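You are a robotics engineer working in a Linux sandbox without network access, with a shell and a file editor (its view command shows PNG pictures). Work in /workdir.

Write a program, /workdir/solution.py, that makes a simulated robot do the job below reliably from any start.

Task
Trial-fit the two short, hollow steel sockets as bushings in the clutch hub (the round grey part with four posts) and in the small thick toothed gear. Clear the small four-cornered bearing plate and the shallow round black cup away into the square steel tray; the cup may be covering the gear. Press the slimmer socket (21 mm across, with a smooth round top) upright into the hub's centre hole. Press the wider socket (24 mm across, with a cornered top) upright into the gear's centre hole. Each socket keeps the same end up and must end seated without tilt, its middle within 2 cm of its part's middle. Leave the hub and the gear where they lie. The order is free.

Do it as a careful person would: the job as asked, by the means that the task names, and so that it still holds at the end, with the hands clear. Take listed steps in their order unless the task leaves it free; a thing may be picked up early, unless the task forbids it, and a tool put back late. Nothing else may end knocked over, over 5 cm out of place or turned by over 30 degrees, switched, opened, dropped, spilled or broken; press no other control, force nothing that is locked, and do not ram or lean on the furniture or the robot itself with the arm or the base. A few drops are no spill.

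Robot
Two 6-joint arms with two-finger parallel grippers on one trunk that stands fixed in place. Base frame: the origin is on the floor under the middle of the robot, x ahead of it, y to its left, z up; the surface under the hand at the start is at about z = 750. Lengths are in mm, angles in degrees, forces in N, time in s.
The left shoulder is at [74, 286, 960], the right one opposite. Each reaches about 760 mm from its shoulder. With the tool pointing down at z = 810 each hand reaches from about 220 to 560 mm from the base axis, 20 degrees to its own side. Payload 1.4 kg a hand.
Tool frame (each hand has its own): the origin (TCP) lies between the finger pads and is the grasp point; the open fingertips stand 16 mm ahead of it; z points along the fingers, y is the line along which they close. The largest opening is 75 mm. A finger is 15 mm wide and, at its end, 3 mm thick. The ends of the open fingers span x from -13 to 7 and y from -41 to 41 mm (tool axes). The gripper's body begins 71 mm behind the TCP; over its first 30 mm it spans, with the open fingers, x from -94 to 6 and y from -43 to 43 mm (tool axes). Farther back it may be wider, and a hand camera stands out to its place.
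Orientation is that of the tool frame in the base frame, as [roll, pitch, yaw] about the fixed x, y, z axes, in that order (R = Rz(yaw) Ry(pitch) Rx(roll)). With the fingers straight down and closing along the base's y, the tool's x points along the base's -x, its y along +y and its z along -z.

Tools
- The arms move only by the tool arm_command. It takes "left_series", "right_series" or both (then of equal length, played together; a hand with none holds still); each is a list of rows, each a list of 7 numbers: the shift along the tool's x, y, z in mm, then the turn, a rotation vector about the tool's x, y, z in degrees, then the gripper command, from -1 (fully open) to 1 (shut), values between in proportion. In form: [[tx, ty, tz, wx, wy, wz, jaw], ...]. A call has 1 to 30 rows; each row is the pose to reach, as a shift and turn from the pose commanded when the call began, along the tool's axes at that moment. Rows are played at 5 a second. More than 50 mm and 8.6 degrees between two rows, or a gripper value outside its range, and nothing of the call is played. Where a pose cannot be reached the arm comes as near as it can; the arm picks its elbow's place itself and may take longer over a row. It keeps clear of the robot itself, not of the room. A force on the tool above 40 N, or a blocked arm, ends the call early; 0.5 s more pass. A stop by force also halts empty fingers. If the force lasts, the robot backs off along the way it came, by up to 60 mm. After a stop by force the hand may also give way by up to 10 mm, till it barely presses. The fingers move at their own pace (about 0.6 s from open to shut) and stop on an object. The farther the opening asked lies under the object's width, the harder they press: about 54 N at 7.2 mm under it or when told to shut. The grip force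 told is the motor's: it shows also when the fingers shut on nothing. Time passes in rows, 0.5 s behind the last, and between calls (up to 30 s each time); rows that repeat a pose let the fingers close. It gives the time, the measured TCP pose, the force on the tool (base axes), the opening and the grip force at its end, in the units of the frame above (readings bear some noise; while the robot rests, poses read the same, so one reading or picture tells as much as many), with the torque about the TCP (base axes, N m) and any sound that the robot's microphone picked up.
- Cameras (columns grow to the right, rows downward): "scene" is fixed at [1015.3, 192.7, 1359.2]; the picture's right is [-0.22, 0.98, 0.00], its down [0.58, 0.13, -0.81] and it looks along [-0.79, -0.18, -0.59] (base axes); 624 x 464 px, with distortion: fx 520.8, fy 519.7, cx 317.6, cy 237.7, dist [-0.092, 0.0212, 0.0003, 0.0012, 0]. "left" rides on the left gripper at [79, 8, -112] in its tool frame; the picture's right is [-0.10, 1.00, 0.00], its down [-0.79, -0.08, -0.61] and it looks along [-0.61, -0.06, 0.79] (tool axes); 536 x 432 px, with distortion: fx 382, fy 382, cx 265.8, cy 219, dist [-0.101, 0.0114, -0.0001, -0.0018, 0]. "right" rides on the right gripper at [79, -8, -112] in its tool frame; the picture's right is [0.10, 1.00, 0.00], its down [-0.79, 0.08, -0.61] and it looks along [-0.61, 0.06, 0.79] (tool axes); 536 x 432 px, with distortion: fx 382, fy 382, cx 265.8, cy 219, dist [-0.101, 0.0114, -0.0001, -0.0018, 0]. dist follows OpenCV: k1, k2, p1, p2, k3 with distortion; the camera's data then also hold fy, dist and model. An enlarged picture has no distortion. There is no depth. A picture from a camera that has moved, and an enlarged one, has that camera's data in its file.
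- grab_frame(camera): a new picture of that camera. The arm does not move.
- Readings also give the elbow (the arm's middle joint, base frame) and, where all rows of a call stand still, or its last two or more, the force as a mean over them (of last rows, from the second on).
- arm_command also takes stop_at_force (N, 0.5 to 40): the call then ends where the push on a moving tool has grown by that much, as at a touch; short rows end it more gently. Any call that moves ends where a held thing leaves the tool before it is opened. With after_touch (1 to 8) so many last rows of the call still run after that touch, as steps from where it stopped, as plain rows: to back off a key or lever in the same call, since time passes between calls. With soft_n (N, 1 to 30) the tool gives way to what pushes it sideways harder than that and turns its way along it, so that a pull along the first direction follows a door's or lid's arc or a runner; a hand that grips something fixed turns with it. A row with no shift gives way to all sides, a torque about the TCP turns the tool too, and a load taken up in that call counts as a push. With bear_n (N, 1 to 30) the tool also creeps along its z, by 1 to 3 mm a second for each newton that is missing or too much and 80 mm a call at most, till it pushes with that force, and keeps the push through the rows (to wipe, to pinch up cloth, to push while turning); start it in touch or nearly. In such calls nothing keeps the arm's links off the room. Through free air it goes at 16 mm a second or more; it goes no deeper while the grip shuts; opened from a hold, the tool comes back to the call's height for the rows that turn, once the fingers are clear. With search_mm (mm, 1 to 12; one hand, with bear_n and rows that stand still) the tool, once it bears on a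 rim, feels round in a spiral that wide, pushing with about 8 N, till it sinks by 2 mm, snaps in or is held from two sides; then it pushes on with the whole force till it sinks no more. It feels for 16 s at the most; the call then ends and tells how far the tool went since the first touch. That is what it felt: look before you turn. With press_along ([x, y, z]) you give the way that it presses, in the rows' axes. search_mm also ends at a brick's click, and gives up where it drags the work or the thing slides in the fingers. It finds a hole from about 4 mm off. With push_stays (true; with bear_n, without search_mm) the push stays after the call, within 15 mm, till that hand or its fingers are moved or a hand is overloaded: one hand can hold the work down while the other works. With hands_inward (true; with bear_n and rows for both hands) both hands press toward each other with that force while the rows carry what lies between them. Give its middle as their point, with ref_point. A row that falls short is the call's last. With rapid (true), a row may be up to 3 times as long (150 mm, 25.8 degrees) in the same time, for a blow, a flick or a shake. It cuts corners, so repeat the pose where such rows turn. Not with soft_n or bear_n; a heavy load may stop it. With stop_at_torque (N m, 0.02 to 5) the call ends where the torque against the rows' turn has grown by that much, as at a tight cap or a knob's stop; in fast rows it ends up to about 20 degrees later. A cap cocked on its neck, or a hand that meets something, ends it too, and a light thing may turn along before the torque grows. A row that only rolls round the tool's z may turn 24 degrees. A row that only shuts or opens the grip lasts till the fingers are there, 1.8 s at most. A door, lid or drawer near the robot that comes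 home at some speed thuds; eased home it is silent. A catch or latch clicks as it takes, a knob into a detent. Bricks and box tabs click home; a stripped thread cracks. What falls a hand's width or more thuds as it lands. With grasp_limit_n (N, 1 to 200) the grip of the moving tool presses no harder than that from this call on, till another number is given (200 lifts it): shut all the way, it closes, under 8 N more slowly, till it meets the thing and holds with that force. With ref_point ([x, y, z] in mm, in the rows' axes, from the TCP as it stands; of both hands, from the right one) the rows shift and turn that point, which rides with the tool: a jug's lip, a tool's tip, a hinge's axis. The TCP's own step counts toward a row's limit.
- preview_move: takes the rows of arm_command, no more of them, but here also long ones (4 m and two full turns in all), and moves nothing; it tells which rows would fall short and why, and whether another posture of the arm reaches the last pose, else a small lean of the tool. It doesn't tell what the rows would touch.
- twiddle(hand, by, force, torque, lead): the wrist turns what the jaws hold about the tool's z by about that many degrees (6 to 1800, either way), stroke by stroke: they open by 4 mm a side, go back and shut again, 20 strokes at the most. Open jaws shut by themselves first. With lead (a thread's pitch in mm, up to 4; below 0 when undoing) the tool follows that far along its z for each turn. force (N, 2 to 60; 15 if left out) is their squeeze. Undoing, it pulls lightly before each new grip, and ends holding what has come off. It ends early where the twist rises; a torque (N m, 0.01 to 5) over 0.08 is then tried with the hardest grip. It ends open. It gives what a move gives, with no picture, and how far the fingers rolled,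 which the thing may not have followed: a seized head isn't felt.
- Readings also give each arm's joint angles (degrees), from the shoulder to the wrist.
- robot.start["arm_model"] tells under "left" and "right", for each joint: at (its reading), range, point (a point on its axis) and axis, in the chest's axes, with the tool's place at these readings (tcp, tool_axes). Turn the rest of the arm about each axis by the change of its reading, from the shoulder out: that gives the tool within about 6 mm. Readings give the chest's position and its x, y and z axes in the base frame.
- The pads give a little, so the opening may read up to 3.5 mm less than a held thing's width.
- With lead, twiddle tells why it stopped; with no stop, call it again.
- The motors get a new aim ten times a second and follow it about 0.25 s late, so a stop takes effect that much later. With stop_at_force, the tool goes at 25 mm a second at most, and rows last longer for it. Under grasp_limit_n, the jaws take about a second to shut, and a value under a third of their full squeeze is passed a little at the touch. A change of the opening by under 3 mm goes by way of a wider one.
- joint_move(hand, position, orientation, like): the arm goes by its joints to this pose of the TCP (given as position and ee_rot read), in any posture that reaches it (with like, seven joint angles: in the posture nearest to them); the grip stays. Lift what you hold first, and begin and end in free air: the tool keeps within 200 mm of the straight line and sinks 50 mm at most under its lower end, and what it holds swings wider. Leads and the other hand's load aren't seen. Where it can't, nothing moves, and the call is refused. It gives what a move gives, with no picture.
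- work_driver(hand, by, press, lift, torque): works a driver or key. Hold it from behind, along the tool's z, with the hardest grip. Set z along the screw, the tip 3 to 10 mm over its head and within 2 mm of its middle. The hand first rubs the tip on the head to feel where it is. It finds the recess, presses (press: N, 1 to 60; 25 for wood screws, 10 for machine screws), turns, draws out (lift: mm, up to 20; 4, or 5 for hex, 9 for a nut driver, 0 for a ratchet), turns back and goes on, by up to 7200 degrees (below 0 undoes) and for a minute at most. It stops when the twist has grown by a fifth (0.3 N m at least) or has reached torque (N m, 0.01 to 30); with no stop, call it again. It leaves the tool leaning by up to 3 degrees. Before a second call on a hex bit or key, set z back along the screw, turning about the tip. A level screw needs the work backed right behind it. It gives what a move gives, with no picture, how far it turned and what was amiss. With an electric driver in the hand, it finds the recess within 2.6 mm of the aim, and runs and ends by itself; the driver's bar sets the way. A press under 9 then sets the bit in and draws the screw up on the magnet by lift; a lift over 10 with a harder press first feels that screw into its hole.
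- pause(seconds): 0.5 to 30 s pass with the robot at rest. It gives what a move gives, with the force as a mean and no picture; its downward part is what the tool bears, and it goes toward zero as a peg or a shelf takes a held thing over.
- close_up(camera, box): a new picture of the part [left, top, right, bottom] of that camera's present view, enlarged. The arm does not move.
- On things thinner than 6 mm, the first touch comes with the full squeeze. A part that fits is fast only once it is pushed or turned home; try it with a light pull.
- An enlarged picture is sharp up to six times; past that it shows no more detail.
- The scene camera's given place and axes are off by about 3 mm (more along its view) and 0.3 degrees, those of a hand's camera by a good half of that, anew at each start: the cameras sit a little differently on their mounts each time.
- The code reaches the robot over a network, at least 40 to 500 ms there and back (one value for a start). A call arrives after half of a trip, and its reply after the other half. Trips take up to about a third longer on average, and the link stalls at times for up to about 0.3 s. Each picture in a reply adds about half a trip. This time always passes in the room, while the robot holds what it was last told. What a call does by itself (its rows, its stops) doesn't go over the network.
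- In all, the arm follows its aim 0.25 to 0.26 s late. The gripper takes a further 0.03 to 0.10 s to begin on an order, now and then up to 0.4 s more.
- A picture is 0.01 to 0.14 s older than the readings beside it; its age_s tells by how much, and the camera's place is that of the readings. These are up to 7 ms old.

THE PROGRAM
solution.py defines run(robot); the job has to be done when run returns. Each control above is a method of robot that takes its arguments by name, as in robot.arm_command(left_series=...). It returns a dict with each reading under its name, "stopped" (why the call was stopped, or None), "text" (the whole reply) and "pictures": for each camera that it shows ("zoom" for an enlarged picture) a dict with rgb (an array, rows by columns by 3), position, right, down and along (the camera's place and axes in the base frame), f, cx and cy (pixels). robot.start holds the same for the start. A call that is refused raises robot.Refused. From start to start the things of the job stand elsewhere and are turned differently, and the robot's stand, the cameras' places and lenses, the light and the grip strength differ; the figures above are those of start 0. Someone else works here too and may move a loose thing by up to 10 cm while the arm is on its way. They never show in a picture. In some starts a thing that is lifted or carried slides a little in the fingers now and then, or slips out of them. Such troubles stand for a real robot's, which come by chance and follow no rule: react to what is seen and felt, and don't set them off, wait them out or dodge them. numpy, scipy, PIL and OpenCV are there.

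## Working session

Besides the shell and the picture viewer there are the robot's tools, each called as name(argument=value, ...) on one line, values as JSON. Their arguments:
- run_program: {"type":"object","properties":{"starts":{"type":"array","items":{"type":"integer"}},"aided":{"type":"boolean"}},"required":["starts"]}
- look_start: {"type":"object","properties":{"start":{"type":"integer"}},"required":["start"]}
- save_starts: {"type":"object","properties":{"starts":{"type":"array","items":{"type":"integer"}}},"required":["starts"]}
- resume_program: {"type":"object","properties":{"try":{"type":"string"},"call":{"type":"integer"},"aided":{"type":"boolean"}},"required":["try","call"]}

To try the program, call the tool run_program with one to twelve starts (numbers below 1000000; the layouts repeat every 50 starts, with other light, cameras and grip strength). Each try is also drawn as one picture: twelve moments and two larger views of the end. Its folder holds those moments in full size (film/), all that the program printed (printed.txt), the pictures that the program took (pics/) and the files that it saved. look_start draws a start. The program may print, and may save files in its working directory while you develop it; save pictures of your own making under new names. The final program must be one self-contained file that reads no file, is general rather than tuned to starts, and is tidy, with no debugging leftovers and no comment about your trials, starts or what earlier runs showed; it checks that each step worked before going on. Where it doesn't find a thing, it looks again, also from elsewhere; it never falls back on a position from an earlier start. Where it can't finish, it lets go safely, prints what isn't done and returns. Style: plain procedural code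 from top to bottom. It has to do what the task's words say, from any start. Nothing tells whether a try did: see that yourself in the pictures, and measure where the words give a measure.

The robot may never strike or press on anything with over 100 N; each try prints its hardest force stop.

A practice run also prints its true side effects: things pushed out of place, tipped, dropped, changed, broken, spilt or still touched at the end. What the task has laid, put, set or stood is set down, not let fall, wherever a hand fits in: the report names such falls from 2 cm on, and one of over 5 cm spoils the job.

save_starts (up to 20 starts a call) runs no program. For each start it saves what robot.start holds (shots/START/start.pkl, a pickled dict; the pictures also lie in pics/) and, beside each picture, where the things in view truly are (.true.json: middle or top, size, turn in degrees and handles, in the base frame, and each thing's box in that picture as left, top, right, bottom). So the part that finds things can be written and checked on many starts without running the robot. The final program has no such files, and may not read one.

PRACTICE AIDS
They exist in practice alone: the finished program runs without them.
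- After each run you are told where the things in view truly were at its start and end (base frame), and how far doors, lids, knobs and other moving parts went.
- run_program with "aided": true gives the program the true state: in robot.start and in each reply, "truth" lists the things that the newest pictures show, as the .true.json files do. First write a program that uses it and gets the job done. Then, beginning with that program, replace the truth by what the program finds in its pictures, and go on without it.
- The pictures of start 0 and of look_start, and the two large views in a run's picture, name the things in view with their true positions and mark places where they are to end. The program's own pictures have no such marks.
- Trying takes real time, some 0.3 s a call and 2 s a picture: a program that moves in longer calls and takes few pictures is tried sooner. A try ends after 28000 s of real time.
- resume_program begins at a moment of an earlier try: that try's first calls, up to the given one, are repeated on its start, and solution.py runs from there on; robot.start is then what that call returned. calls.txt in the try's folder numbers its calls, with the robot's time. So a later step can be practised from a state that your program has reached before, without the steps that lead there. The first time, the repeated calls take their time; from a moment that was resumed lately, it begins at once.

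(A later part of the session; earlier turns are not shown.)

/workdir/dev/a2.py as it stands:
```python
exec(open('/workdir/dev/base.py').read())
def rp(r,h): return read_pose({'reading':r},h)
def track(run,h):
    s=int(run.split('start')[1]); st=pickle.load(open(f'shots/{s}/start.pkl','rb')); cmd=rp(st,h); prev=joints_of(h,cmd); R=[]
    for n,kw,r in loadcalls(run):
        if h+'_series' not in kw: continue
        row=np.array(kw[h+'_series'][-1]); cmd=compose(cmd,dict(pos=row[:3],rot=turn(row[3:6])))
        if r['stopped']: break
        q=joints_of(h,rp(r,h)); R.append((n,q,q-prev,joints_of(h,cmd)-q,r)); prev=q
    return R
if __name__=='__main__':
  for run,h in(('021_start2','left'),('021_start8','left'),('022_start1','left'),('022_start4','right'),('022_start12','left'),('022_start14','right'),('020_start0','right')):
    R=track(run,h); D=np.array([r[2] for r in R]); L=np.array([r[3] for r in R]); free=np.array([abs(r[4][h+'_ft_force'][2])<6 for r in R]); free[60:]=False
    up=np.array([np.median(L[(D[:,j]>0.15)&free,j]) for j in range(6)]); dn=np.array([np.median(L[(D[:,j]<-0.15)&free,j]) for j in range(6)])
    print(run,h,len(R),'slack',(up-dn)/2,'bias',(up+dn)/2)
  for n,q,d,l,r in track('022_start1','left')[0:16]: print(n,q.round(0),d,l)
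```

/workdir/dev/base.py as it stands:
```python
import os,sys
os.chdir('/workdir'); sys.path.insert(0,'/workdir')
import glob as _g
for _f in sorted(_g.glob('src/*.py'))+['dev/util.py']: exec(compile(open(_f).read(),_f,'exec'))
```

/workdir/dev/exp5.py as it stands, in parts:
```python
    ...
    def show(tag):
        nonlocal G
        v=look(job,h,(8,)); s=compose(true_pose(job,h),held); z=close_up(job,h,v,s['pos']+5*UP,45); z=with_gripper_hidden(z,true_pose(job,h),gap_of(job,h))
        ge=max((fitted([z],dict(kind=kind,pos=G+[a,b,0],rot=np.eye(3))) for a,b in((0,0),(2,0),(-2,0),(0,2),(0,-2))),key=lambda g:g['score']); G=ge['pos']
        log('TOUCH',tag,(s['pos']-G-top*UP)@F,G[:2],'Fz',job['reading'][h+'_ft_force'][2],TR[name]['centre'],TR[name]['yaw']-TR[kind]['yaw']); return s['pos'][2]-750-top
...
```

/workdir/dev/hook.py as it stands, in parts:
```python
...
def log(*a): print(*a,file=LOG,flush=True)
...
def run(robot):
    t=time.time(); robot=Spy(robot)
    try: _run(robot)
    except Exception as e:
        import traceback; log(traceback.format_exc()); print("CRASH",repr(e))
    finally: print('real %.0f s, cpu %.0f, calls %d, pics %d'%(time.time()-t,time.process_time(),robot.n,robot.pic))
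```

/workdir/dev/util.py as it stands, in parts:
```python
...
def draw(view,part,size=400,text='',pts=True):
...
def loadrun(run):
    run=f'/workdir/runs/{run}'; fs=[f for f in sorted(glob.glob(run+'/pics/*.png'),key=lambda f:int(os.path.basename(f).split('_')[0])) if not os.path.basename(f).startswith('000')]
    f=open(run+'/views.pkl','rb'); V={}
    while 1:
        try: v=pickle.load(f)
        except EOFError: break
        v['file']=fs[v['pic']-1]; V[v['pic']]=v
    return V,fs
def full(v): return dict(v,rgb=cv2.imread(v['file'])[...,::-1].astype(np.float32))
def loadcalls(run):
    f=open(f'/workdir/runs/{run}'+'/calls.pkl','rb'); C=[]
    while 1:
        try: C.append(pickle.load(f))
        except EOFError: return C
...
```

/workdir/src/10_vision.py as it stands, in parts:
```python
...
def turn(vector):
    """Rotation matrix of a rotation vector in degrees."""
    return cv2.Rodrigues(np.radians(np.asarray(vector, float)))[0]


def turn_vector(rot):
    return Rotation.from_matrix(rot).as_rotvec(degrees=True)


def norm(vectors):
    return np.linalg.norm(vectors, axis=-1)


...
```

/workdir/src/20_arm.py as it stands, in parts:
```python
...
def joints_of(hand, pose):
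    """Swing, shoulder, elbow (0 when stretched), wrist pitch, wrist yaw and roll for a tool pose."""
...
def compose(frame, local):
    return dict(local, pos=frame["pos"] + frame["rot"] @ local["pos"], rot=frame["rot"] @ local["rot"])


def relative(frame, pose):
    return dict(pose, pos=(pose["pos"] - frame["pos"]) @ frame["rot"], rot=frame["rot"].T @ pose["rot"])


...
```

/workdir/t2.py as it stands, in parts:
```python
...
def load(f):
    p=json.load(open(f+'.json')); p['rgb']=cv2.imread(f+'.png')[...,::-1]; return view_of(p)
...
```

run_program(starts=[0,1,4,5,8,12,14,23], aided=true)

```text
start 0: the program ran to its end; ended at 493 s after 447 calls; force stops 0; side effects: none; picture: runs/026_start0/film.png
truly, at the start (base frame, mm): clutch lifter plate middle [600.0, -31.0, 756.0], turned -90.0 degrees; steel soaking tray middle [378.0, 172.0, 770.0], turned 34.0 degrees; socket middle [286.0, -55.0, 764.0], turned -41.0 degrees; clutch hub middle [429.0, -39.0, 766.0], turned 176.0 degrees; oil spinner cup middle [410.0, -160.0, 772.0], turned -90.0 degrees; socket middle [291.0, -195.0, 764.0], turned 52.0 degrees; primary drive gear middle [410.0, -160.0, 757.0], turned -90.0 degrees; wire brush middle [315.0, -520.0, 770.0], turned 88.0 degrees; used clutch spring middle [638.0, -157.0, 762.0], turned -123.0 degrees; used clutch spring middle [648.0, -141.0, 762.0], turned -123.0 degrees; used clutch spring middle [658.0, -125.0, 762.0], turned -123.0 degrees; blue plastic scraper middle [424.0, -494.0, 761.0], turned 85.0 degrees; low round stool middle [616.0, 303.0, 833.0], turned -90.0 degrees
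truly, at the end (base frame, mm): clutch lifter plate middle [600.0, -31.0, 756.0], turned -90.0 degrees; steel soaking tray middle [378.0, 172.0, 770.0], turned 34.0 degrees; socket middle [432.0, -42.0, 778.0], turned -51.0 degrees; clutch hub middle [430.0, -39.0, 766.0], turned 175.0 degrees; oil spinner cup middle [346.0, 150.0, 761.0], turned -69.0 degrees; socket middle [411.0, -161.0, 765.0], turned 5.0 degrees; primary drive gear middle [410.0, -161.0, 757.0], turned -91.0 degrees; wire brush middle [315.0, -520.0, 770.0], turned 88.0 degrees; oily grey rag middle [340.0, -800.0, 758.0], its own corners [[401.0, -723.0, 751.0], [435.0, -812.0, 751.0], [311.0, -906.0, 751.0], [251.0, -789.0, 749.0]], 72% lying open; blue plastic scraper middle [424.0, -494.0, 761.0], turned 85.0 degrees
Not done: slim
real 788 s, cpu 59, calls 447, pics 328

start 1: the program ran to its end; ended at 471 s after 338 calls; force stops 0; side effects: none; picture: runs/026_start1/film.png
truly, at the start (base frame, mm): clutch lifter plate middle [650.0, 69.0, 756.0], turned -90.0 degrees; steel soaking tray middle [408.0, 279.0, 770.0], turned -124.0 degrees; socket middle [464.0, 134.0, 764.0], turned 44.0 degrees; clutch hub middle [560.0, 80.0, 766.0], turned -90.0 degrees; oil spinner cup middle [460.0, -60.0, 772.0], turned -90.0 degrees; socket middle [364.0, -118.0, 764.0], turned -124.0 degrees; primary drive gear middle [460.0, -60.0, 757.0], turned -90.0 degrees; wire brush middle [365.0, -420.0, 770.0], turned 88.0 degrees; blue plastic scraper middle [474.0, -394.0, 761.0], turned 85.0 degrees
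truly, at the end (base frame, mm): clutch lifter plate middle [650.0, 69.0, 756.0], turned -90.0 degrees; steel soaking tray middle [438.0, 336.0, 770.0], turned -122.0 degrees; socket middle [563.0, 80.0, 768.0], turned 45.0 degrees; clutch hub middle [563.0, 80.0, 766.0], turned -90.0 degrees; oil spinner cup middle [466.0, 316.0, 761.0], turned -60.0 degrees; socket middle [476.0, -56.0, 765.0], turned -173.0 degrees; primary drive gear middle [475.0, -56.0, 757.0], turned -96.0 degrees; wire brush middle [365.0, -420.0, 770.0], turned 88.0 degrees; oily grey rag middle [390.0, -700.0, 758.0], its own corners [[451.0, -623.0, 751.0], [485.0, -712.0, 751.0], [361.0, -806.0, 751.0], [301.0, -689.0, 749.0]], 72% lying open; blue plastic scraper middle [474.0, -394.0, 761.0], turned 85.0 degrees
All done.
real 807 s, cpu 53, calls 338, pics 208

start 4: the program ran to its end; ended at 371 s after 274 calls; force stops 0; side effects: clutch hub was pushed out of place; picture: runs/026_start4/film.png
truly, at the start (base frame, mm): clutch lifter plate middle [650.0, -31.0, 756.0], turned -90.0 degrees; steel soaking tray middle [424.0, 184.0, 770.0], turned -161.0 degrees; socket middle [472.0, -41.0, 764.0], turned -7.0 degrees; clutch hub middle [560.0, -20.0, 766.0], turned -90.0 degrees; oil spinner cup middle [460.0, -160.0, 772.0], turned -90.0 degrees; socket middle [325.0, -226.0, 764.0], turned -51.0 degrees; primary drive gear middle [460.0, -160.0, 757.0], turned -90.0 degrees; wire brush middle [365.0, -520.0, 770.0], turned 88.0 degrees; used clutch spring middle [688.0, -157.0, 762.0], turned -123.0 degrees
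truly, at the end (base frame, mm): clutch lifter plate middle [657.0, -32.0, 756.0], turned -88.0 degrees; steel soaking tray middle [424.0, 184.0, 770.0], turned -161.0 degrees; socket middle [471.0, -45.0, 769.0], turned -6.0 degrees; clutch hub middle [471.0, -45.0, 766.0], turned -51.0 degrees; oil spinner cup middle [389.0, 171.0, 761.0], turned -69.0 degrees; socket middle [461.0, -160.0, 765.0], turned -60.0 degrees; primary drive gear middle [462.0, -160.0, 757.0], turned -94.0 degrees; wire brush middle [365.0, -520.0, 770.0], turned 88.0 degrees; blue plastic scraper middle [474.0, -494.0, 761.0], turned 85.0 degrees; oily grey rag middle [390.0, -800.0, 758.0], its own corners [[451.0, -723.0, 751.0], [485.0, -812.0, 751.0], [361.0, -906.0, 751.0], [301.0, -789.0, 749.0]], 72% lying open
Starting over: the right arm was stopped: stopped in row 17 (right hand): the arm was blocked; the commanded pose is now the measured one
All done.
real 656 s, cpu 44, calls 274, pics 162

start 5: the program ran to its end; ended at 463 s after 332 calls; force stops 0; side effects: clutch hub was pushed out of place; clutch hub was dropped, not set down; picture: runs/026_start5/film.png
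truly, at the start (base frame, mm): clutch lifter plate middle [473.0, -375.0, 756.0], turned -135.0 degrees; steel soaking tray middle [460.0, -57.0, 770.0], turned 84.0 degrees; socket middle [373.0, -199.0, 764.0], turned 73.0 degrees; clutch hub middle [414.0, -286.0, 766.0], turned 43.0 degrees; oil spinner cup middle [247.0, -332.0, 772.0], turned -135.0 degrees; socket middle [227.0, -446.0, 764.0], turned 70.0 degrees; primary drive gear middle [247.0, -332.0, 757.0], turned -135.0 degrees; used clutch spring middle [411.0, -491.0, 762.0], turned -168.0 degrees; used clutch spring middle [429.0, -487.0, 762.0], turned -168.0 degrees; used clutch spring middle [448.0, -483.0, 762.0], turned -168.0 degrees; used clutch spring middle [469.0, -507.0, 770.0], turned -135.0 degrees; black side panel middle [427.0, -567.0, 762.0], turned -135.0 degrees; clutch flange bolt middle [425.0, -589.0, 757.0], turned 30.0 degrees; socket extension bar middle [563.0, -418.0, 763.0], turned -135.0 degrees; clutch flange bolt middle [464.0, -576.0, 758.0], turned 11.0 degrees; clutch flange bolt middle [444.0, -593.0, 757.0], turned 19.0 degrees
truly, at the end (base frame, mm): clutch lifter plate middle [473.0, -375.0, 756.0], turned -135.0 degrees; steel soaking tray middle [460.0, -57.0, 770.0], turned 84.0 degrees; socket middle [162.0, -541.0, 768.0], turned -13.0 degrees; clutch hub middle [162.0, -541.0, 766.0], turned -58.0 degrees; oil spinner cup middle [421.0, -53.0, 761.0], turned -107.0 degrees; socket middle [248.0, -333.0, 765.0], turned 91.0 degrees; primary drive gear middle [248.0, -333.0, 757.0], turned -134.0 degrees; blue plastic scraper middle [21.0, -578.0, 761.0], turned 40.0 degrees; wire brush middle [-74.0, -520.0, 770.0], turned 43.0 degrees; small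 washer middle [254.0, -783.0, 751.0], turned -135.0 degrees; black side panel middle [427.0, -567.0, 762.0], turned -135.0 degrees; used clutch spring middle [411.0, -491.0, 762.0], turned -168.0 degrees; clutch flange bolt middle [425.0, -589.0, 757.0], turned 30.0 degrees; used clutch spring middle [429.0, -487.0, 762.0], turned -168.0 degrees; clutch flange bolt middle [444.0, -593.0, 757.0], turned 19.0 degrees; new friction plate middle [-59.0, -858.0, 760.0], turned -102.0 degrees
All done.
real 834 s, cpu 65, calls 332, pics 225

start 8: the program ran to its end; ended at 445 s after 294 calls; force stops 0; side effects: clutch hub was pushed out of place; picture: runs/026_start8/film.png
truly, at the start (base frame, mm): clutch lifter plate middle [700.0, 19.0, 756.0], turned -90.0 degrees; steel soaking tray middle [475.0, 272.0, 770.0], turned 38.0 degrees; socket middle [501.0, 78.0, 764.0], turned 119.0 degrees; clutch hub middle [590.0, 39.0, 766.0], turned 2.0 degrees; oil spinner cup middle [510.0, -110.0, 772.0], turned -90.0 degrees; socket middle [464.0, -242.0, 764.0], turned -10.0 degrees; primary drive gear middle [510.0, -110.0, 757.0], turned -90.0 degrees; wire brush middle [415.0, -470.0, 770.0], turned 88.0 degrees
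truly, at the end (base frame, mm): clutch lifter plate middle [700.0, 19.0, 756.0], turned -90.0 degrees; steel soaking tray middle [475.0, 272.0, 770.0], turned 38.0 degrees; socket middle [502.0, 76.0, 769.0], turned 120.0 degrees; clutch hub middle [502.0, 76.0, 766.0], turned 30.0 degrees; oil spinner cup middle [504.0, 295.0, 761.0], turned -33.0 degrees; socket middle [511.0, -109.0, 765.0], turned 5.0 degrees; primary drive gear middle [511.0, -109.0, 757.0], turned -95.0 degrees; wire brush middle [415.0, -470.0, 770.0], turned 88.0 degrees; oily grey rag middle [440.0, -750.0, 758.0], its own corners [[501.0, -673.0, 751.0], [535.0, -762.0, 751.0], [411.0, -856.0, 751.0], [351.0, -739.0, 749.0]], 72% lying open
Starting over: the left arm was stopped: stopped in row 18 (left hand): the arm was blocked; the commanded pose is now the measured one
All done.
real 652 s, cpu 48, calls 294, pics 179

start 12: the program ran to its end; ended at 363 s after 279 calls; force stops 0; side effects: none; picture: runs/026_start12/film.png
truly, at the start (base frame, mm): clutch lifter plate middle [550.0, 19.0, 756.0], turned -90.0 degrees; steel soaking tray middle [325.0, 243.0, 770.0], turned 33.0 degrees; socket middle [289.0, 21.0, 764.0], turned 112.0 degrees; clutch hub middle [395.0, 26.0, 766.0], turned 100.0 degrees; oil spinner cup middle [360.0, -110.0, 772.0], turned -90.0 degrees; socket middle [273.0, -223.0, 764.0], turned 147.0 degrees; primary drive gear middle [360.0, -110.0, 757.0], turned -90.0 degrees; wire brush middle [265.0, -470.0, 770.0], turned 88.0 degrees; used clutch spring middle [588.0, -107.0, 762.0], turned -123.0 degrees; low round stool middle [566.0, 353.0, 833.0], turned -90.0 degrees; used clutch spring middle [598.0, -91.0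, 762.0], turned -123.0 degrees; small nut middle [604.0, 193.0, 752.0], turned -80.0 degrees; used clutch spring middle [608.0, -75.0, 762.0], turned -123.0 degrees; blue plastic scraper middle [374.0, -444.0, 761.0], turned 85.0 degrees; used clutch spring middle [640.0, -77.0, 770.0], turned -90.0 degrees; black side panel middle [653.0, -149.0, 762.0], turned -90.0 degrees
truly, at the end (base frame, mm): clutch lifter plate middle [550.0, 19.0, 756.0], turned -90.0 degrees; steel soaking tray middle [325.0, 243.0, 770.0], turned 33.0 degrees; socket middle [395.0, 26.0, 768.0], turned 98.0 degrees; clutch hub middle [395.0, 26.0, 766.0], turned 98.0 degrees; oil spinner cup middle [345.0, 214.0, 761.0], turned -68.0 degrees; socket middle [361.0, -109.0, 765.0], turned 154.0 degrees; primary drive gear middle [361.0, -110.0, 757.0], turned -90.0 degrees; wire brush middle [265.0, -470.0, 770.0], turned 88.0 degrees; oily grey rag middle [290.0, -750.0, 758.0], its own corners [[351.0, -673.0, 751.0], [385.0, -762.0, 751.0], [261.0, -856.0, 751.0], [201.0, -739.0, 749.0]], 72% lying open; blue plastic scraper middle [374.0, -444.0, 761.0], turned 85.0 degrees
All done.
real 605 s, cpu 44, calls 279, pics 173

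start 14: the program ran to its end; ended at 711 s after 457 calls; force stops 0; side effects: none; picture: runs/026_start14/film.png
truly, at the start (base frame, mm): clutch lifter plate middle [600.0, -31.0, 756.0], turned -90.0 degrees; steel soaking tray middle [375.0, 146.0, 770.0], turned -1.0 degrees; socket middle [359.0, -37.0, 764.0], turned -141.0 degrees; clutch hub middle [510.0, -20.0, 766.0], turned -90.0 degrees; oil spinner cup middle [410.0, -160.0, 772.0], turned -90.0 degrees; socket middle [383.0, -333.0, 764.0], turned 105.0 degrees; primary drive gear middle [410.0, -160.0, 757.0], turned -90.0 degrees; wire brush middle [315.0, -520.0, 770.0], turned 88.0 degrees; used clutch spring middle [638.0, -157.0, 762.0], turned -123.0 degrees; used clutch spring middle [648.0, -141.0, 762.0], turned -123.0 degrees; low round stool middle [616.0, 303.0, 833.0], turned -90.0 degrees; blue plastic scraper middle [424.0, -494.0, 761.0], turned 85.0 degrees; used clutch spring middle [658.0, -125.0, 762.0], turned -123.0 degrees; used clutch spring middle [690.0, -127.0, 770.0], turned -90.0 degrees; black side panel middle [703.0, -199.0, 762.0], turned -90.0 degrees; clutch flange bolt middle [717.0, -216.0, 757.0], turned 75.0 degrees
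truly, at the end (base frame, mm): clutch lifter plate middle [600.0, -31.0, 756.0], turned -90.0 degrees; steel soaking tray middle [375.0, 146.0, 770.0], turned -1.0 degrees; socket middle [513.0, -17.0, 778.0], turned -137.0 degrees; clutch hub middle [510.0, -20.0, 766.0], turned -92.0 degrees; oil spinner cup middle [373.0, 109.0, 761.0], turned -43.0 degrees; socket middle [411.0, -159.0, 765.0], turned 118.0 degrees; primary drive gear middle [411.0, -160.0, 757.0], turned -93.0 degrees; wire brush middle [315.0, -520.0, 770.0], turned 88.0 degrees; blue plastic scraper middle [424.0, -494.0, 761.0], turned 85.0 degrees; oily grey rag middle [340.0, -800.0, 758.0], its own corners [[401.0, -723.0, 751.0], [435.0, -812.0, 751.0], [311.0, -906.0, 751.0], [251.0, -789.0, 749.0]], 72% lying open
Not done: slim
real 925 s, cpu 57, calls 457, pics 333

start 23: the program ran to its end; ended at 403 s after 297 calls; force stops 0; side effects: clutch hub was pushed out of place; picture: runs/026_start23/film.png
truly, at the start (base frame, mm): clutch lifter plate middle [650.0, 19.0, 756.0], turned -90.0 degrees; steel soaking tray middle [428.0, 228.0, 770.0], turned 116.0 degrees; socket middle [468.0, 87.0, 764.0], turned 29.0 degrees; clutch hub middle [560.0, 30.0, 766.0], turned -90.0 degrees; oil spinner cup middle [460.0, -110.0, 772.0], turned -90.0 degrees; socket middle [343.0, -236.0, 764.0], turned 24.0 degrees; primary drive gear middle [460.0, -110.0, 757.0], turned -90.0 degrees; wire brush middle [365.0, -470.0, 770.0], turned 88.0 degrees
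truly, at the end (base frame, mm): clutch lifter plate middle [652.0, 18.0, 756.0], turned -89.0 degrees; steel soaking tray middle [428.0, 228.0, 770.0], turned 116.0 degrees; socket middle [469.0, 88.0, 769.0], turned 29.0 degrees; clutch hub middle [469.0, 88.0, 766.0], turned -106.0 degrees; oil spinner cup middle [460.0, 245.0, 761.0], turned -38.0 degrees; socket middle [462.0, -108.0, 765.0], turned 6.0 degrees; primary drive gear middle [461.0, -108.0, 757.0], turned -97.0 degrees; wire brush middle [365.0, -470.0, 770.0], turned 88.0 degrees; oily grey rag middle [390.0, -750.0, 758.0], its own corners [[451.0, -673.0, 751.0], [485.0, -762.0, 751.0], [361.0, -856.0, 751.0], [301.0, -739.0, 749.0]], 72% lying open; blue plastic scraper middle [474.0, -444.0, 761.0], turned 85.0 degrees
Starting over: the left arm was stopped: stopped in row 18 (left hand): the arm was blocked; the commanded pose is now the measured one
All done.
real 612 s, cpu 48, calls 297, pics 193
```

```bash
cd /workdir; for s in 0 1 4 5 8 12 14 23; do echo "== $s: $(grep -E '^(STEP|TROUBLE|  LAND)' runs/026_start$s/log.txt | sed 's/  LAND.*/L/' | tr '\n' '|')  rocks $(grep -c ROCK runs/026_start$s/log.txt)"; done
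```

```text
== 0: STEP slim|L|STEP cup|STEP wide|L|  rocks 20
== 1: STEP slim|L|STEP cup|STEP wide|L|STEP wide|L|  rocks 39
== 4: STEP slim|L|TROUBLE the right arm was stopped: stopped in row 17 (right hand): the arm was blocked; the commanded pose is now the measured one|STEP cup|STEP wide|L|  rocks 24
== 5: STEP slim|L|STEP cup|STEP wide|L|  rocks 36
== 8: STEP slim|L|L|TROUBLE the left arm was stopped: stopped in row 18 (left hand): the arm was blocked; the commanded pose is now the measured one|STEP cup|STEP wide|L|  rocks 12
== 12: STEP slim|L|STEP cup|STEP wide|L|  rocks 30
== 14: STEP slim|L|STEP cup|STEP wide|L|  rocks 25
== 23: STEP slim|L|TROUBLE the left arm was stopped: stopped in row 18 (left hand): the arm was blocked; the commanded pose is now the measured one|STEP cup|STEP wide|L|  rocks 19
```

```bash
cd /workdir; show(){ awk '/^STEP/{p=($2=="'$2'")} p' runs/026_start$1/log.txt | grep -E '^(STEP|TROUBLE|  LAND|  ROCK|  load|  plan)' | cut -c1-140 | sed 's/  */ /g'; }; for s in 0 14 4 8; do echo "== $s"; show $s slim; done
```

```text
== 0
STEP slim
 plan slim (np.float64(0.06900038218996829), ('left', np.float64(-40.4), 18))
 plan slim (np.float64(0.06900038218996829), ('left', np.float64(-40.4), 18))
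 load [ 0.1 -0. 3.6] [-0.2 1.1 -0.3] 0.86
 LAND [-2.8 -0.7 2.9]
 ROCK hd -69 t6 [ 1.9 -0. -19. ] [-1. -0.8 1.6] tilt 5.6 Fz 17.0 true [ 0 0 16] H176 yaw -20 tilt 6
 ROCK hd -65 t6 [ 1.9 0.5 -19. ] [-0.7 0.3 2.6] tilt 5.9 Fz 17.6 true [ 1 -1 16] H176 yaw -16 tilt 7
 ROCK hd -61 t6 [ 1.9 -0.1 -19. ] [-0.5 0.4 2.7] tilt 6.2 Fz 18.6 true [ 1 -1 16] H176 yaw -12 tilt 7
 ROCK hd -57 t6 [ 1.9 -0.3 -19. ] [-0.3 0.5 2.4] tilt 6.0 Fz 18.3 true [ 1 -1 16] H176 yaw -8 tilt 7
 ROCK hd -53 t6 [ 1.9 -0.3 -19. ] [-0.1 0.2 1.4] tilt 6.1 Fz 18.3 true [ 1 -1 15] H176 yaw -3 tilt 8
 ROCK hd -53 t3 [ 1.9 0. -19. ] [ 0.4 -0. 1.5] tilt 2.9 Fz 18.2 true [ 1 -1 15] H176 yaw -3 tilt 6
 ROCK hd -53 t0 [ 3. 0. -30.] [ 4.6 -0. -1. ] tilt 0.8 Fz 25.1 true [ 2 -2 14] H176 yaw -4 tilt 13
 ROCK hd -53 t0 [ 3. 0. -30.] [ 5.8 0.1 -2.3] tilt 0.3 Fz 27.3 true [ 2 -2 13] H176 yaw -2 tilt 16
 ROCK hd -53 t0 [ 3. 0. -30.] [ 6.4 0.1 -2.9] tilt 0.4 Fz 28.2 true [ 2 -3 12] H176 yaw -2 tilt 18
 ROCK hd -53 t0 [ 3. 0. -30.] [ 6.9 0.1 -3.4] tilt 0.4 Fz 27.6 true [ 2 -3 12] H175 yaw -1 tilt 19
 ROCK hd -53 t0 [ 3. 0. -30.] [ 7.5 -0.1 -3.8] tilt 0.4 Fz 26.7 true [ 3 -3 12] H175 yaw -1 tilt 20
 ROCK hd -53 t0 [ 3. 0. -30.] [ 7.6 0.2 -3.8] tilt 0.8 Fz 27.3 true [ 3 -3 12] H175 yaw -1 tilt 20
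 ROCK hd -53 t0 [ 3. 0. -30.] [ 8. 0.2 -4.1] tilt 0.3 Fz 28.4 true [ 3 -3 12] H175 yaw -1 tilt 21
 load [ 7.3 0. -7.7] [-0.4 12.1 -0.6] 0.63
== 14
STEP slim
 plan slim (np.float64(0.18287645295329547), ('right', np.float64(38.5), 24))
 plan slim (np.float64(0.21840634865446282), ('right', np.float64(38.5), 27))
 load [ 0.4 -0. 0.4] [-0.2 4.7 -0.1] 0.8
 LAND [-3.5 1.7 -0.1]
 ROCK hd 5 t6 [ 1.9 -0. -19. ] [-2.2 1.5 -0.5] tilt 5.8 Fz 16.5 true [-1 1 16] H-90 yaw 4 tilt 6
 ROCK hd 9 t6 [ 1.9 -0.8 -19. ] [-0.6 0.9 -0.5] tilt 5.9 Fz 17.1 true [ 0 1 16] H-90 yaw 9 tilt 6
 ROCK hd 13 t6 [ 1.9 -0.5 -19. ] [-0.5 0.4 -0.6] tilt 6.1 Fz 17.6 true [ 1 0 16] H-90 yaw 13 tilt 6
 ROCK hd 17 t6 [ 1.9 -0.2 -19. ] [-0.5 0.5 -0.6] tilt 6.1 Fz 17.6 true [ 1 0 16] H-90 yaw 17 tilt 6
 ROCK hd 21 t6 [ 1.9 -0.3 -19. ] [-0.5 0.5 -0.6] tilt 5.9 Fz 19.4 true [ 0 1 16] H-90 yaw 21 tilt 6
 ROCK hd 25 t6 [ 1.9 -0.3 -19. ] [-0.4 0.7 -0.6] tilt 6.5 Fz 20.2 true [ 1 1 16] H-90 yaw -20 tilt 7
 ROCK hd 29 t6 [ 1.9 -0.4 -19. ] [-0.4 0.6 -0.6] tilt 5.9 Fz 16.3 true [ 1 1 16] H-90 yaw -17 tilt 6
 ROCK hd 33 t6 [ 1.9 -0.3 -19. ] [-0.2 0.5 -0.5] tilt 6.0 Fz 18.8 true [ 1 1 16] H-90 yaw -13 tilt 6
 ROCK hd 37 t6 [ 1.9 -0.3 -19. ] [ 0. 0.4 -0.6] tilt 6.0 Fz 19.1 true [ 1 1 16] H-90 yaw -9 tilt 6
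 ROCK hd 41 t6 [ 1.9 -0.2 -19. ] [ 0.8 0.1 -2. ] tilt 6.1 Fz 17.7 true [ 1 1 14] H-90 yaw -3 tilt 9
 ROCK hd 41 t3 [ 1.9 0. -19. ] [ 2.6 0.1 -2.6] tilt 2.7 Fz 18.8 true [ 1 1 14] H-90 yaw -3 tilt 10
 ROCK hd 41 t0 [ 3. 0. -30.] [ 6. 0.2 -4.6] tilt 0.8 Fz 25.4 true [ 2 2 13] H-90 yaw -2 tilt 14
 ROCK hd 41 t0 [ 3. 0. -30.] [ 6.8 0.2 -5.7] tilt 0.4 Fz 25.6 true [ 3 2 13] H-90 yaw -2 tilt 18
 ROCK hd 41 t0 [ 3. 0. -30.] [ 7.6 0.3 -6.4] tilt 0.3 Fz 26.1 true [ 3 3 12] H-91 yaw -1 tilt 19
 ROCK hd 41 t0 [ 3. 0. -30.] [ 8. 0.1 -6.9] tilt 0.2 Fz 26.4 true [ 3 3 12] H-91 yaw -1 tilt 21
 ROCK hd 41 t0 [ 3. 0. -30.] [ 8.4 0.4 -7.1] tilt 0.6 Fz 25.8 true [ 3 3 12] H-91 yaw -2 tilt 21
 ROCK hd 41 t0 [ 3. 0. -30.] [ 8.7 0.4 -7.4] tilt 0.2 Fz 27.6 true [ 3 3 12] H-91 yaw -1 tilt 21
 ROCK hd 41 t0 [ 3. 0. -30.] [ 9. 0.4 -7.4] tilt 0.1 Fz 25.0 true [ 3 3 12] H-92 yaw -1 tilt 22
 ROCK hd 41 t0 [ 3. 0. -30.] [ 9.2 0.4 -7.6] tilt 0.1 Fz 26.2 true [ 3 3 12] H-92 yaw -1 tilt 22
 load [ 6.3 0.1 -7.5] [-0.4 22.6 -0.4] 0.78
== 4
STEP slim
 plan slim (np.float64(0.6350971074429892), ('right', np.float64(52.1), 36))
 plan slim (np.float64(0.6350712060828206), ('right', np.float64(52.1), 36))
 load [-0.3 0.2 0.3] [-0. 0.2 0.5] 0.83
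 LAND [-1.7 0.1 -0.7]
 ROCK hd 4 t6 [ 1.9 -0. -19. ] [-0.4 0.1 -1.1] tilt 5.7 Fz 17.0 true [ 1 0 15] H-90 yaw -13 tilt 6
 ROCK hd 8 t6 [ 1.9 -0.1 -19. ] [-0.2 0.1 -1.2] tilt 6.2 Fz 17.6 true [ 1 0 15] H-90 yaw -8 tilt 6
 ROCK hd 12 t6 [ 1.9 -0.1 -19. ] [ 0.4 -0.3 -1.7] tilt 6.2 Fz 17.9 true [ 1 0 15] H-90 yaw -3 tilt 8
 ROCK hd 16 t6 [ 1.9 0.2 -19. ] [ 0.9 -0.3 -3.7] tilt 5.9 Fz 17.3 true [ 2 0 13] H-90 yaw 0 tilt 7
 ROCK hd 16 t3 [ 1.9 0. -19. ] [ 1.4 -0.4 -5.3] tilt 3.0 Fz 17.3 true [ 1 0 11] H-90 yaw 1 tilt 4
 ROCK hd 16 t0 [ 3. 0. -30.] [ 1.1 -0.3 -13.3] tilt 0.2 Fz 17.0 true [0 0 3] H-90 yaw 1 tilt 1
 ROCK hd 16 t0 [ 3. 0. -30.] [ 1.8 -0.5 -14.9] tilt 0.3 Fz 18.5 true [0 0 2] H-89 yaw 0 tilt 0
 ROCK hd 16 t0 [ 3. 0. -30.] [ 2.4 -0.7 -15.4] tilt 0.4 Fz 19.1 true [0 0 2] H-90 yaw 1 tilt 0
 ROCK hd 16 t0 [ 3. 0. -30.] [ 3.2 -0.9 -15.8] tilt 0.1 Fz 19.0 true [0 0 2] H-90 yaw 1 tilt 0
 ROCK hd 16 t0 [ 3. 0. -30.] [ 4.1 -1.1 -16.1] tilt 0.3 Fz 17.9 true [0 0 2] H-90 yaw 0 tilt 0
 ROCK hd 16 t0 [ 3. 0. -30.] [ 4.8 -1. -16.4] tilt 0.2 Fz 17.8 true [0 0 2] H-90 yaw 1 tilt 0
 ROCK hd 16 t0 [ 3. 0. -30.] [ 5.5 -1.2 -16.8] tilt 0.1 Fz 19.3 true [0 0 2] H-90 yaw 0 tilt 0
 ROCK hd 16 t0 [ 3. 0. -30.] [ 6.3 -1.5 -17.1] tilt 0.2 Fz 19.2 true [0 0 2] H-89 yaw 0 tilt 0
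 ROCK hd 16 t0 [ 3. 0. -30.] [ 7.3 -1.5 -17.4] tilt 0.2 Fz 19.2 true [0 0 2] H-90 yaw 0 tilt 0
 ROCK hd 16 t0 [ 3. 0. -30.] [ 8.1 -1.5 -17.6] tilt 0.3 Fz 18.2 true [0 0 2] H-90 yaw 0 tilt 0
 ROCK hd 16 t0 [ 3. 0. -30.] [ 9. -1.5 -17.9] tilt 0.1 Fz 17.9 true [0 0 2] H-90 yaw 0 tilt 0
 ROCK hd 16 t0 [ 3. 0. -30.] [ 10.5 -1.7 -18.1] tilt 0.2 Fz 18.7 true [0 0 2] H-90 yaw 0 tilt 0
TROUBLE the right arm was stopped: stopped in row 17 (right hand): the arm was blocked; the commanded pose is now the measured one
== 8
STEP slim
 plan slim (np.float64(0.7879062647508525), ('left', np.float64(-9.7), 39))
 plan slim (np.float64(0.8028613964873301), ('left', np.float64(-9.7), 39))
 load [-0.7 0. 0.6] [-0.6 -0.1 -0.5] 0.86
 LAND [-1.3 -0.8 5.1]
 ROCK hd -37 t6 [ 1.9 -0. -19. ] [-7.1 -2.5 -0.4] tilt 7.3 Fz 14.7 true [-6 2 16] H2 yaw -10 tilt 7
 load [-0.7 -0. 0.9] [-0.5 -0.3 -0.5] 0.88
 LAND [-3.7 -0.2 -0.9]
 ROCK hd -37 t6 [ 1.9 -0. -19. ] [-2. -0.1 -1.1] tilt 5.5 Fz 15.5 true [-1 0 15] H2 yaw -10 tilt 6
 ROCK hd -33 t6 [ 1.9 0.1 -19. ] [-0.2 0.2 -1.3] tilt 5.4 Fz 17.3 true [ 1 -1 15] H2 yaw -6 tilt 6
 ROCK hd -29 t6 [ 1.9 -0.1 -19. ] [ 0.2 0.2 -3.8] tilt 5.9 Fz 16.6 true [ 1 -1 13] H1 yaw 0 tilt 6
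 ROCK hd -29 t3 [ 1.9 0. -19. ] [ 0.3 0.1 -6. ] tilt 3.0 Fz 16.9 true [ 1 0 11] H1 yaw 0 tilt 3
TROUBLE the left arm was stopped: stopped in row 18 (left hand): the arm was blocked; the commanded pose is now the measured one
```

```bash
cd /workdir && cat > show.sh <<'E'
#!/bin/bash
# show.sh run step [pattern]
awk '/^STEP/{p=($2=="'$2'")} p' /workdir/runs/$1/log.txt | grep -E "${3:-^(TROUBLE|  LAND|  ROCK|  load)}" | cut -c1-140 | sed 's/  */ /g; s/\[ /[/g; s/ ROCK hd//; s/ true//; s/tilt /t/g'
E
chmod +x show.sh; for s in 1 5 12 23; do echo "== $s"; ./show.sh 026_start$s slim | sed 's/\[[^]]*\] //' | grep -v -E 't6 .*yaw -?(1[0-9]|2[0-9]) ' | head -16; done; grep -A14 'load' runs/026_start5/log.txt | sed -n 16,34p | cut -c1-150
```

```text
== 1
 load [-0. 1. -0.3] 0.86
 LAND [-1.4 1.6 1.7]
 -23 t6 [1.1 1. 1.7] t6.1 Fz 19.2 [3 0 16] H-90 yaw -8 t7
 -19 t6 [0.9 0.5 1.6] t6.0 Fz 19.0 [2 0 16] H-90 yaw -4 t7
 -15 t6 [-0.1 -0.2 -5. ] t6.6 Fz 16.6 [1 -1 10] H-89 yaw 0 t6
 -15 t3 [0.1 -0.3 -6.9] t3.1 Fz 19.0 [1 0 8] H-89 yaw 0 t2
 -15 t0 [0.8 -0.2 -13.6] t0.3 Fz 21.6 [1 0 2] H-89 yaw 0 t0
 -15 t0 [1.2 -0.3 -14.1] t0.3 Fz 24.7 [0 0 2] H-89 yaw 0 t0
 -15 t0 [1.7 -0.4 -14.6] t0.5 Fz 24.0 [0 0 2] H-89 yaw 0 t0
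 -15 t0 [2. -0.3 -15.2] t0.2 Fz 24.9 [0 0 2] H-89 yaw 0 t0
 -15 t0 [2.5 -0.2 -15.7] t0.3 Fz 24.5 [0 0 2] H-89 yaw 0 t0
 -15 t0 [3. -0.2 -16. ] t0.2 Fz 23.9 [0 0 2] H-89 yaw 0 t0
 -15 t0 [3.5 -0.2 -16.2] t0.2 Fz 25.0 [0 0 2] H-90 yaw 0 t0
 -15 t0 [4.2 -0.1 -16.5] t0.1 Fz 24.5 [0 0 2] H-90 yaw 0 t0
 -15 t0 [4.1 -0.1 -17. ] t0.3 Fz 24.3 [0 0 2] H-90 yaw 0 t0
 -15 t0 [4.3 0. -17.4] t0.2 Fz 25.3 [0 0 2] H-90 yaw 0 t0
== 5
 load [-0. 0.2 -0.1] 0.88
 LAND [-2.2 1.2 3.6]
 -23 t6 [-1.4 1.5 3.5] t5.5 Fz 18.5 [1 2 16] H43 yaw -7 t5
 -19 t6 [-0.4 1.1 3.5] t5.8 Fz 18.6 [2 1 16] H43 yaw -3 t6
 -15 t6 [0.2 0.5 3.5] t6.0 Fz 18.6 [2 1 16] H43 yaw 1 t6
 -11 t6 [0.1 0.2 3.5] t5.9 Fz 17.8 [2 1 16] H43 yaw 5 t6
 -7 t6 [-0.2 0. 3.4] t6.0 Fz 18.1 [1 1 16] H43 yaw 9 t6
 21 t6 [1. 0.9 3.4] t6.2 Fz 18.4 [2 2 16] H43 yaw -8 t6
 25 t6 [0.8 0.5 3.3] t6.1 Fz 19.4 [2 2 16] H43 yaw -4 t6
 29 t6 [0.6 0. -0.7] t6.3 Fz 15.8 [1 0 12] H44 yaw 0 t6
 29 t3 [0.9 0.2 -2.4] t3.0 Fz 15.1 [1 0 11] H44 yaw 0 t3
 29 t0 [1.3 -0. -12. ] t0.4 Fz 21.3 [0 0 2] H44 yaw 0 t0
 29 t0 [1.5 0.1 -13.5] t0.3 Fz 27.3 [0 0 2] H44 yaw 0 t0
 29 t0 [2.1 0.1 -14.3] t0.2 Fz 28.4 [0 0 2] H44 yaw 0 t0
 29 t0 [2.5 0.1 -14.6] t0.0 Fz 28.4 [0 0 2] H44 yaw 0 t0
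 29 t0 [3.3 0.1 -15. ] t0.2 Fz 28.3 [0 0 2] H44 yaw 0 t0
== 12
 load [-1. 0.7 -1.8] 0.85
 LAND [-0.9 0.1 1.7]
 34 t6 [0.3 0.7 -0.4] t6.2 Fz 18.8 [1 1 16] H100 yaw -7 t7
 38 t6 [0.7 -0.3 -3.2] t5.9 Fz 14.5 [2 1 14] H98 yaw 1 t8
 38 t3 [1.1 -0.3 -4.9] t2.9 Fz 15.2 [1 1 12] H98 yaw 0 t5
 38 t0 [1.4 -0.1 -15.1] t0.7 Fz 23.0 [0 0 2] H98 yaw 0 t0
 38 t0 [1.7 0. -15.5] t0.4 Fz 26.7 [0 0 2] H98 yaw 0 t0
 38 t0 [2.7 -0. -15.8] t0.3 Fz 27.9 [0 0 2] H98 yaw 0 t0
 38 t0 [3.3 0.2 -16.1] t0.1 Fz 28.8 [0 0 2] H98 yaw 0 t0
 38 t0 [3.7 0.1 -16.9] t0.1 Fz 29.1 [0 0 2] H98 yaw 0 t0
 38 t0 [4. 0.1 -17.4] t0.4 Fz 28.2 [0 0 2] H98 yaw 0 t0
 38 t0 [4.3 0.1 -18.3] t0.3 Fz 27.7 [0 0 2] H98 yaw 0 t0
 38 t0 [4.6 0.2 -18.9] t0.2 Fz 27.3 [0 0 2] H98 yaw 0 t0
 38 t0 [4.9 0.1 -19.5] t0.1 Fz 27.8 [0 0 2] H98 yaw 0 t0
 38 t0 [5.2 0.1 -19.7] t0.1 Fz 27.2 [0 0 2] H98 yaw 0 t0
 38 t0 [5.3 0.2 -19.7] t0.1 Fz 29.3 [0 0 2] H98 yaw 0 t0
== 23
 load [-0.4 -0.1 -0.3] 0.84
 LAND [-2.1 0.2 0.1]
 -55 t6 [-0.8 0.3 -0.1] t5.7 Fz 15.8 [1 0 16] H-90 yaw 4 t6
 -51 t6 [-0.3 0.1 -0.2] t6.0 Fz 18.6 [1 -1 16] H-90 yaw 8 t6
 -23 t6 [0.8 1.1 -0.2] t5.7 Fz 19.4 [2 0 16] H-90 yaw -9 t6
 -19 t6 [0.6 0.6 -0.3] t5.8 Fz 18.5 [2 0 16] H-90 yaw -5 t6
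 -15 t6 [0.2 -0. -5.2] t5.9 Fz 15.8 [1 -1 11] H-90 yaw 0 t6
 -15 t3 [0.5 -0.2 -6.8] t3.0 Fz 16.8 [1 -1 10] H-89 yaw 0 t3
TROUBLE the left arm was stopped: stopped in row 18 (left hand): the arm was blocked; the commanded pose is now the measured one
--
  load [-4.1  1.5 -0.7] [-2.  -8.5  1. ] 0.8
    #117 t192 r 9 [418.4, -284.0, 782.7] F [0.2, 1.0, 2.5] gap 16.8 51.1   
    #118 t198 r 3 [418.3, -283.5, 782.6] F [0.3, 0.4, 1.6] gap 17.5 0.2   
    #119 t200 r 11 [412.8, -283.9, 825.2] F [0.0, 0.1, -5.4] gap 17.5 0.0   
      TRUE slim [410.0, -285.0, 810.0] 88.0 1 [795.0, 824.0]
      TRUE hub [410.0, -285.0, 808.0] 43.0 1 [790.0, 825.0]
    #120 t207 r 25 [131.4, -570.6, 1009.2] F [-1.0, 6.4, -5.7] gap 17.5 0.0   
      TRUE slim [122.0, -577.0, 988.0] -16.0 7 [973.0, 1003.0]
      TRUE hub [122.0, -576.0, 986.0] -61.0 7 [961.0, 1011.0]
      TRUE slim [122.0, -576.0, 988.0] -16.0 7 [973.0, 1003.0]
      TRUE slim [122.0, -577.0, 988.0] -16.0 7 [973.0, 1003.0]
      TRUE hub [122.0, -577.0, 986.0] -61.0 7 [961.0, 1011.0]
  search tray [466.1 -55.1 750. ] 0.99
  search hub [ 564.5 -614.6  750. ] 0.47
  search cup [ 255.7 -333.9  758. ] 0.92
--
  load [-1.3  0.4  4.1] [-1.2 -5.1 -0.3] 0.85
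    zoom pic 193 right
```

```bash
cd /workdir && cat > /tmp/b.py <<'E'
__name__='x'
exec(open('/workdir/dev/a2.py').read())
for run,h in(('026_start4','right'),('026_start8','left'),('026_start23','left'),('026_start1','left'),('026_start14','right'),('026_start0','left')):
    s=int(run.split('start')[1]); st=pickle.load(open(f'shots/{s}/start.pkl','rb')); cmd=rp(st,h); mx=np.zeros(6); md=0; ma=0
    for n,kw,r in loadcalls(run):
        if h+'_series' not in kw: continue
        q=joints_of(h,rp(r,h)); c0=cmd; D=[]
        for i,row in enumerate(np.array(kw[h+'_series'])):
            cmd=compose(c0,dict(pos=row[:3],rot=turn(row[3:6]))); e=relative(rp(r,h),cmd); D.append(norm(e['pos']))
        if r['stopped']: print('   STOP',len(D),joints_of(h,cmd)-q,np.round(D[-13:]),norm(turn_vector(e['rot'])).round(1),norm(cmd['pos']-last['pos'])); break
        mx=np.maximum(mx,abs(joints_of(h,cmd)-q)); md=max(md,D[-1].round()); ma=max(ma,norm(turn_vector(e['rot'])).round(1)); last=rp(r,h)
        if n>150: break
    print(run,'max ok',mx,md,ma)
E
python /tmp/b.py | sed 's/np.float64//g' | cut -c1-200; for s in 0 1 5 14; do echo "== $s"; ./show.sh 026_start$s wide | sed '/^ [-0-9]/s/\[[^]]*\] //' | grep -v -E 't6 .*yaw -?(1[0-9]) ' | head -24; done
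```

```text
   STOP 17 [-0.45  7.63  4.34 10.11  2.35  0.54] [143. 143. 143. 151. 151. 151. 143. 143. 143. 151. 151. 151. 143.] 22.3 132.43477961531565
026_start4 max ok [0.63 7.16 4.86 9.99 1.82 0.87] 133.0 20.9
   STOP 18 [-0.35  6.7   3.84 11.77  0.99  1.18] [138. 138. 138. 145. 147. 147. 138. 138. 138. 145. 147. 147. 138.] 22.5 135.92063938226408
026_start8 max ok [0.3  7.01 4.23 9.29 1.5  0.74] 129.0 20.0
   STOP 18 [-0.22  7.2   3.88 12.16 -0.59  1.1 ] [135. 140. 142. 135. 135. 135. 139. 142. 142. 135. 135. 135. 139.] 23.2 138.09129502644754
026_start23 max ok [0.47 7.56 4.62 7.52 1.44 1.43] 118.0 18.3
026_start1 max ok [0.63 9.23 4.77 8.1  0.82 1.49] 139.0 21.5
026_start14 max ok [0.41 9.72 5.39 7.49 1.03 1.02] 142.0 21.6
026_start0 max ok [0.4  9.4  5.25 2.68 0.95 1.08] 119.0 15.9
== 0
 load [0. 0.3 1. ] [-0.6 -1.6 0.8] 0.83
 LAND [-2. -0.1 4.2]
 -4 t6 [-1.1 -0.2 4.1] t5.8 Fz 14.4 [0 0 21] H-90 yaw -4 t4
 0 t6 [-0.4 -0.3 4.2] t5.7 Fz 16.4 [1 0 21] H-90 yaw 0 t4
 4 t6 [0.3 -0.1 -6.1] t5.6 Fz 8.3 [1 0 11] H-92 yaw 6 t4
 4 t3 [0.4 -0.8 -9.9] t2.8 Fz 10.4 [0 -1 8] H-91 yaw 5 t1
 4 t0 [1.3 -0.7 -10.2] t0.5 Fz 16.3 [0 -1 8] H-91 yaw 5 t1
 4 t0 [1.3 -0.7 -10.2] t0.3 Fz 19.2 [0 -1 8] H-91 yaw 5 t0
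 4 t0 [1.2 -0.8 -10.1] t0.3 Fz 19.6 [0 -1 8] H-91 yaw 5 t0
 load [-5.1 0.1 10.2] [0.7 -4.6 0.2] 0.76
== 1
 load [0.4 0.1 -1.1] [-0.1 -0.7 0.1] 0.84
 LAND [-1.6 0.2 -0.5]
 4 t6 [-1. 0.3 -0.8] t6.1 Fz 13.9 [0 0 21] H-90 yaw 3 t6
 8 t3 [2.3 1.1 -13.1] t3.0 Fz 12.5 [1 0 9] H-96 yaw 13 t4
 8 t0 [2.6 1. -14.7] t0.1 Fz 17.1 [0 0 8] H-96 yaw 13 t0
 8 t0 [2.7 0.9 -14.7] t0.1 Fz 17.6 [1 0 8] H-95 yaw 12 t0
 8 t0 [2.6 0.9 -14.6] t0.1 Fz 18.8 [1 0 8] H-95 yaw 12 t0
 load [-1.5 0.4 0.3] [-0.5 -2.5 -0.1] 0.72
 load [0. 0.1 -0.1] [-0.1 -0.2 0.2] 0.84
 LAND [-4. 0. 0.1]
 4 t6 [-2.3 0.1 -0. ] t5.6 Fz 13.7 [-1 0 21] H-89 yaw 2 t6
 8 t6 [1.8 -0.3 -2.1] t5.5 Fz 13.4 [3 0 20] H-89 yaw 6 t9
 8 t3 [3.4 0.2 -5.6] t3.0 Fz 11.5 [2 0 17] H-91 yaw 8 t10
 8 t0 [4.8 0.8 -10.3] t0.6 Fz 15.7 [1 0 12] H-96 yaw 13 t6
 8 t0 [6.9 0.8 -12.9] t0.5 Fz 20.9 [1 0 9] H-96 yaw 13 t6
 8 t0 [8.6 0.8 -14.5] t0.2 Fz 19.5 [1 0 8] H-97 yaw 14 t3
 8 t0 [10.7 0.9 -14.8] t0.2 Fz 20.7 [1 0 8] H-96 yaw 13 t2
 8 t0 [13.2 1.1 -14.9] t0.4 Fz 20.9 [0 0 8] H-97 yaw 14 t1
 8 t0 [15.7 1.3 -15.1] t0.4 Fz 20.2 [1 0 8] H-97 yaw 14 t1
 load [-3.1 0.3 2.5] [0.1 -1.5 0.4] 0.72
== 5
 load [-1.3 0.4 4.1] [-1.2 -5.1 -0.3] 0.85
 LAND [-2.8 -0.6 4.6]
 -35 t6 [-1.2 -0.4 3.9] t6.1 Fz 19.4 [0 0 21] H-135 yaw -7 t6
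 -31 t6 [0.9 0.2 3.6] t5.6 Fz 19.5 [2 -1 21] H-135 yaw -3 t7
 -27 t6 [3.2 -0.3 0.1] t5.6 Fz 15.1 [1 -2 18] H-135 yaw 1 t12
 -27 t3 [3. -0.3 -2.2] t3.1 Fz 14.5 [1 -1 16] H-135 yaw 1 t9
 -27 t0 [2.4 -0.6 -7.6] t0.4 Fz 17.1 [0 0 10] H-134 yaw 0 t4
 -27 t0 [1.2 -0.4 -10.6] t0.3 Fz 21.9 [0 0 8] H-134 yaw 0 t0
 -27 t0 [1.3 -0.4 -10.8] t0.2 Fz 25.1 [0 0 8] H-134 yaw 0 t0
 -27 t0 [1.3 -0.4 -11. ] t0.4 Fz 24.2 [0 0 8] H-134 yaw 0 t0
 -27 t0 [1.2 -0.4 -11. ] t0.2 Fz 24.9 [0 0 8] H-134 yaw 0 t0
 load [-2.8 0.8 5. ] [-1.5 -5.3 0.2] 0.82
== 14
 load [0.3 -0.1 -1. ] [0.6 -0.7 0.6] 0.86
 LAND [-1.1 0.4 -0.3]
 -5 t6 [0.5 0.4 -1.6] t5.8 Fz 11.5 [1 0 21] H-90 yaw -21 t6
 -1 t3 [1.5 0.7 -10.5] t2.8 Fz 7.8 [0 0 12] H-93 yaw -14 t3
 -1 t0 [1.7 0.7 -14.7] t0.4 Fz 14.8 [0 1 8] H-93 yaw -15 t0
 -1 t0 [1.8 0.7 -14.7] t0.3 Fz 19.5 [0 0 8] H-93 yaw -14 t0
 -1 t0 [1.8 0.7 -14.8] t0.2 Fz 21.0 [0 0 8] H-93 yaw -14 t0
 load [1.9 -0.3 -2.1] [1. 0.6 0.4] 0.67
```

```bash
cd /workdir && cat > /tmp/b.py <<'E'
exec(open('/workdir/dev/base.py').read())
I=[]
for s in (0,14,5,1,4,12):
    V,fs=loadrun(f'026_start{s}')
    for v in [v for v in V.values() if 'sight_load' in v['tag']][:4]:
        h=v['tag'].split()[1]; f=relative(v['tools'][h],full(v)); I.append(draw(f,v['held'][h],260,'%d %d %s'%(s,v['pic'],v['held'][h]['kind'])))
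while len(I)%6: I.append(I[0]*0)
cv2.imwrite('v/a.png',np.vstack([np.hstack(I[i:i+6]) for i in range(0,len(I),6)]))
E
python /tmp/b.py
```

```text
(no output)
```

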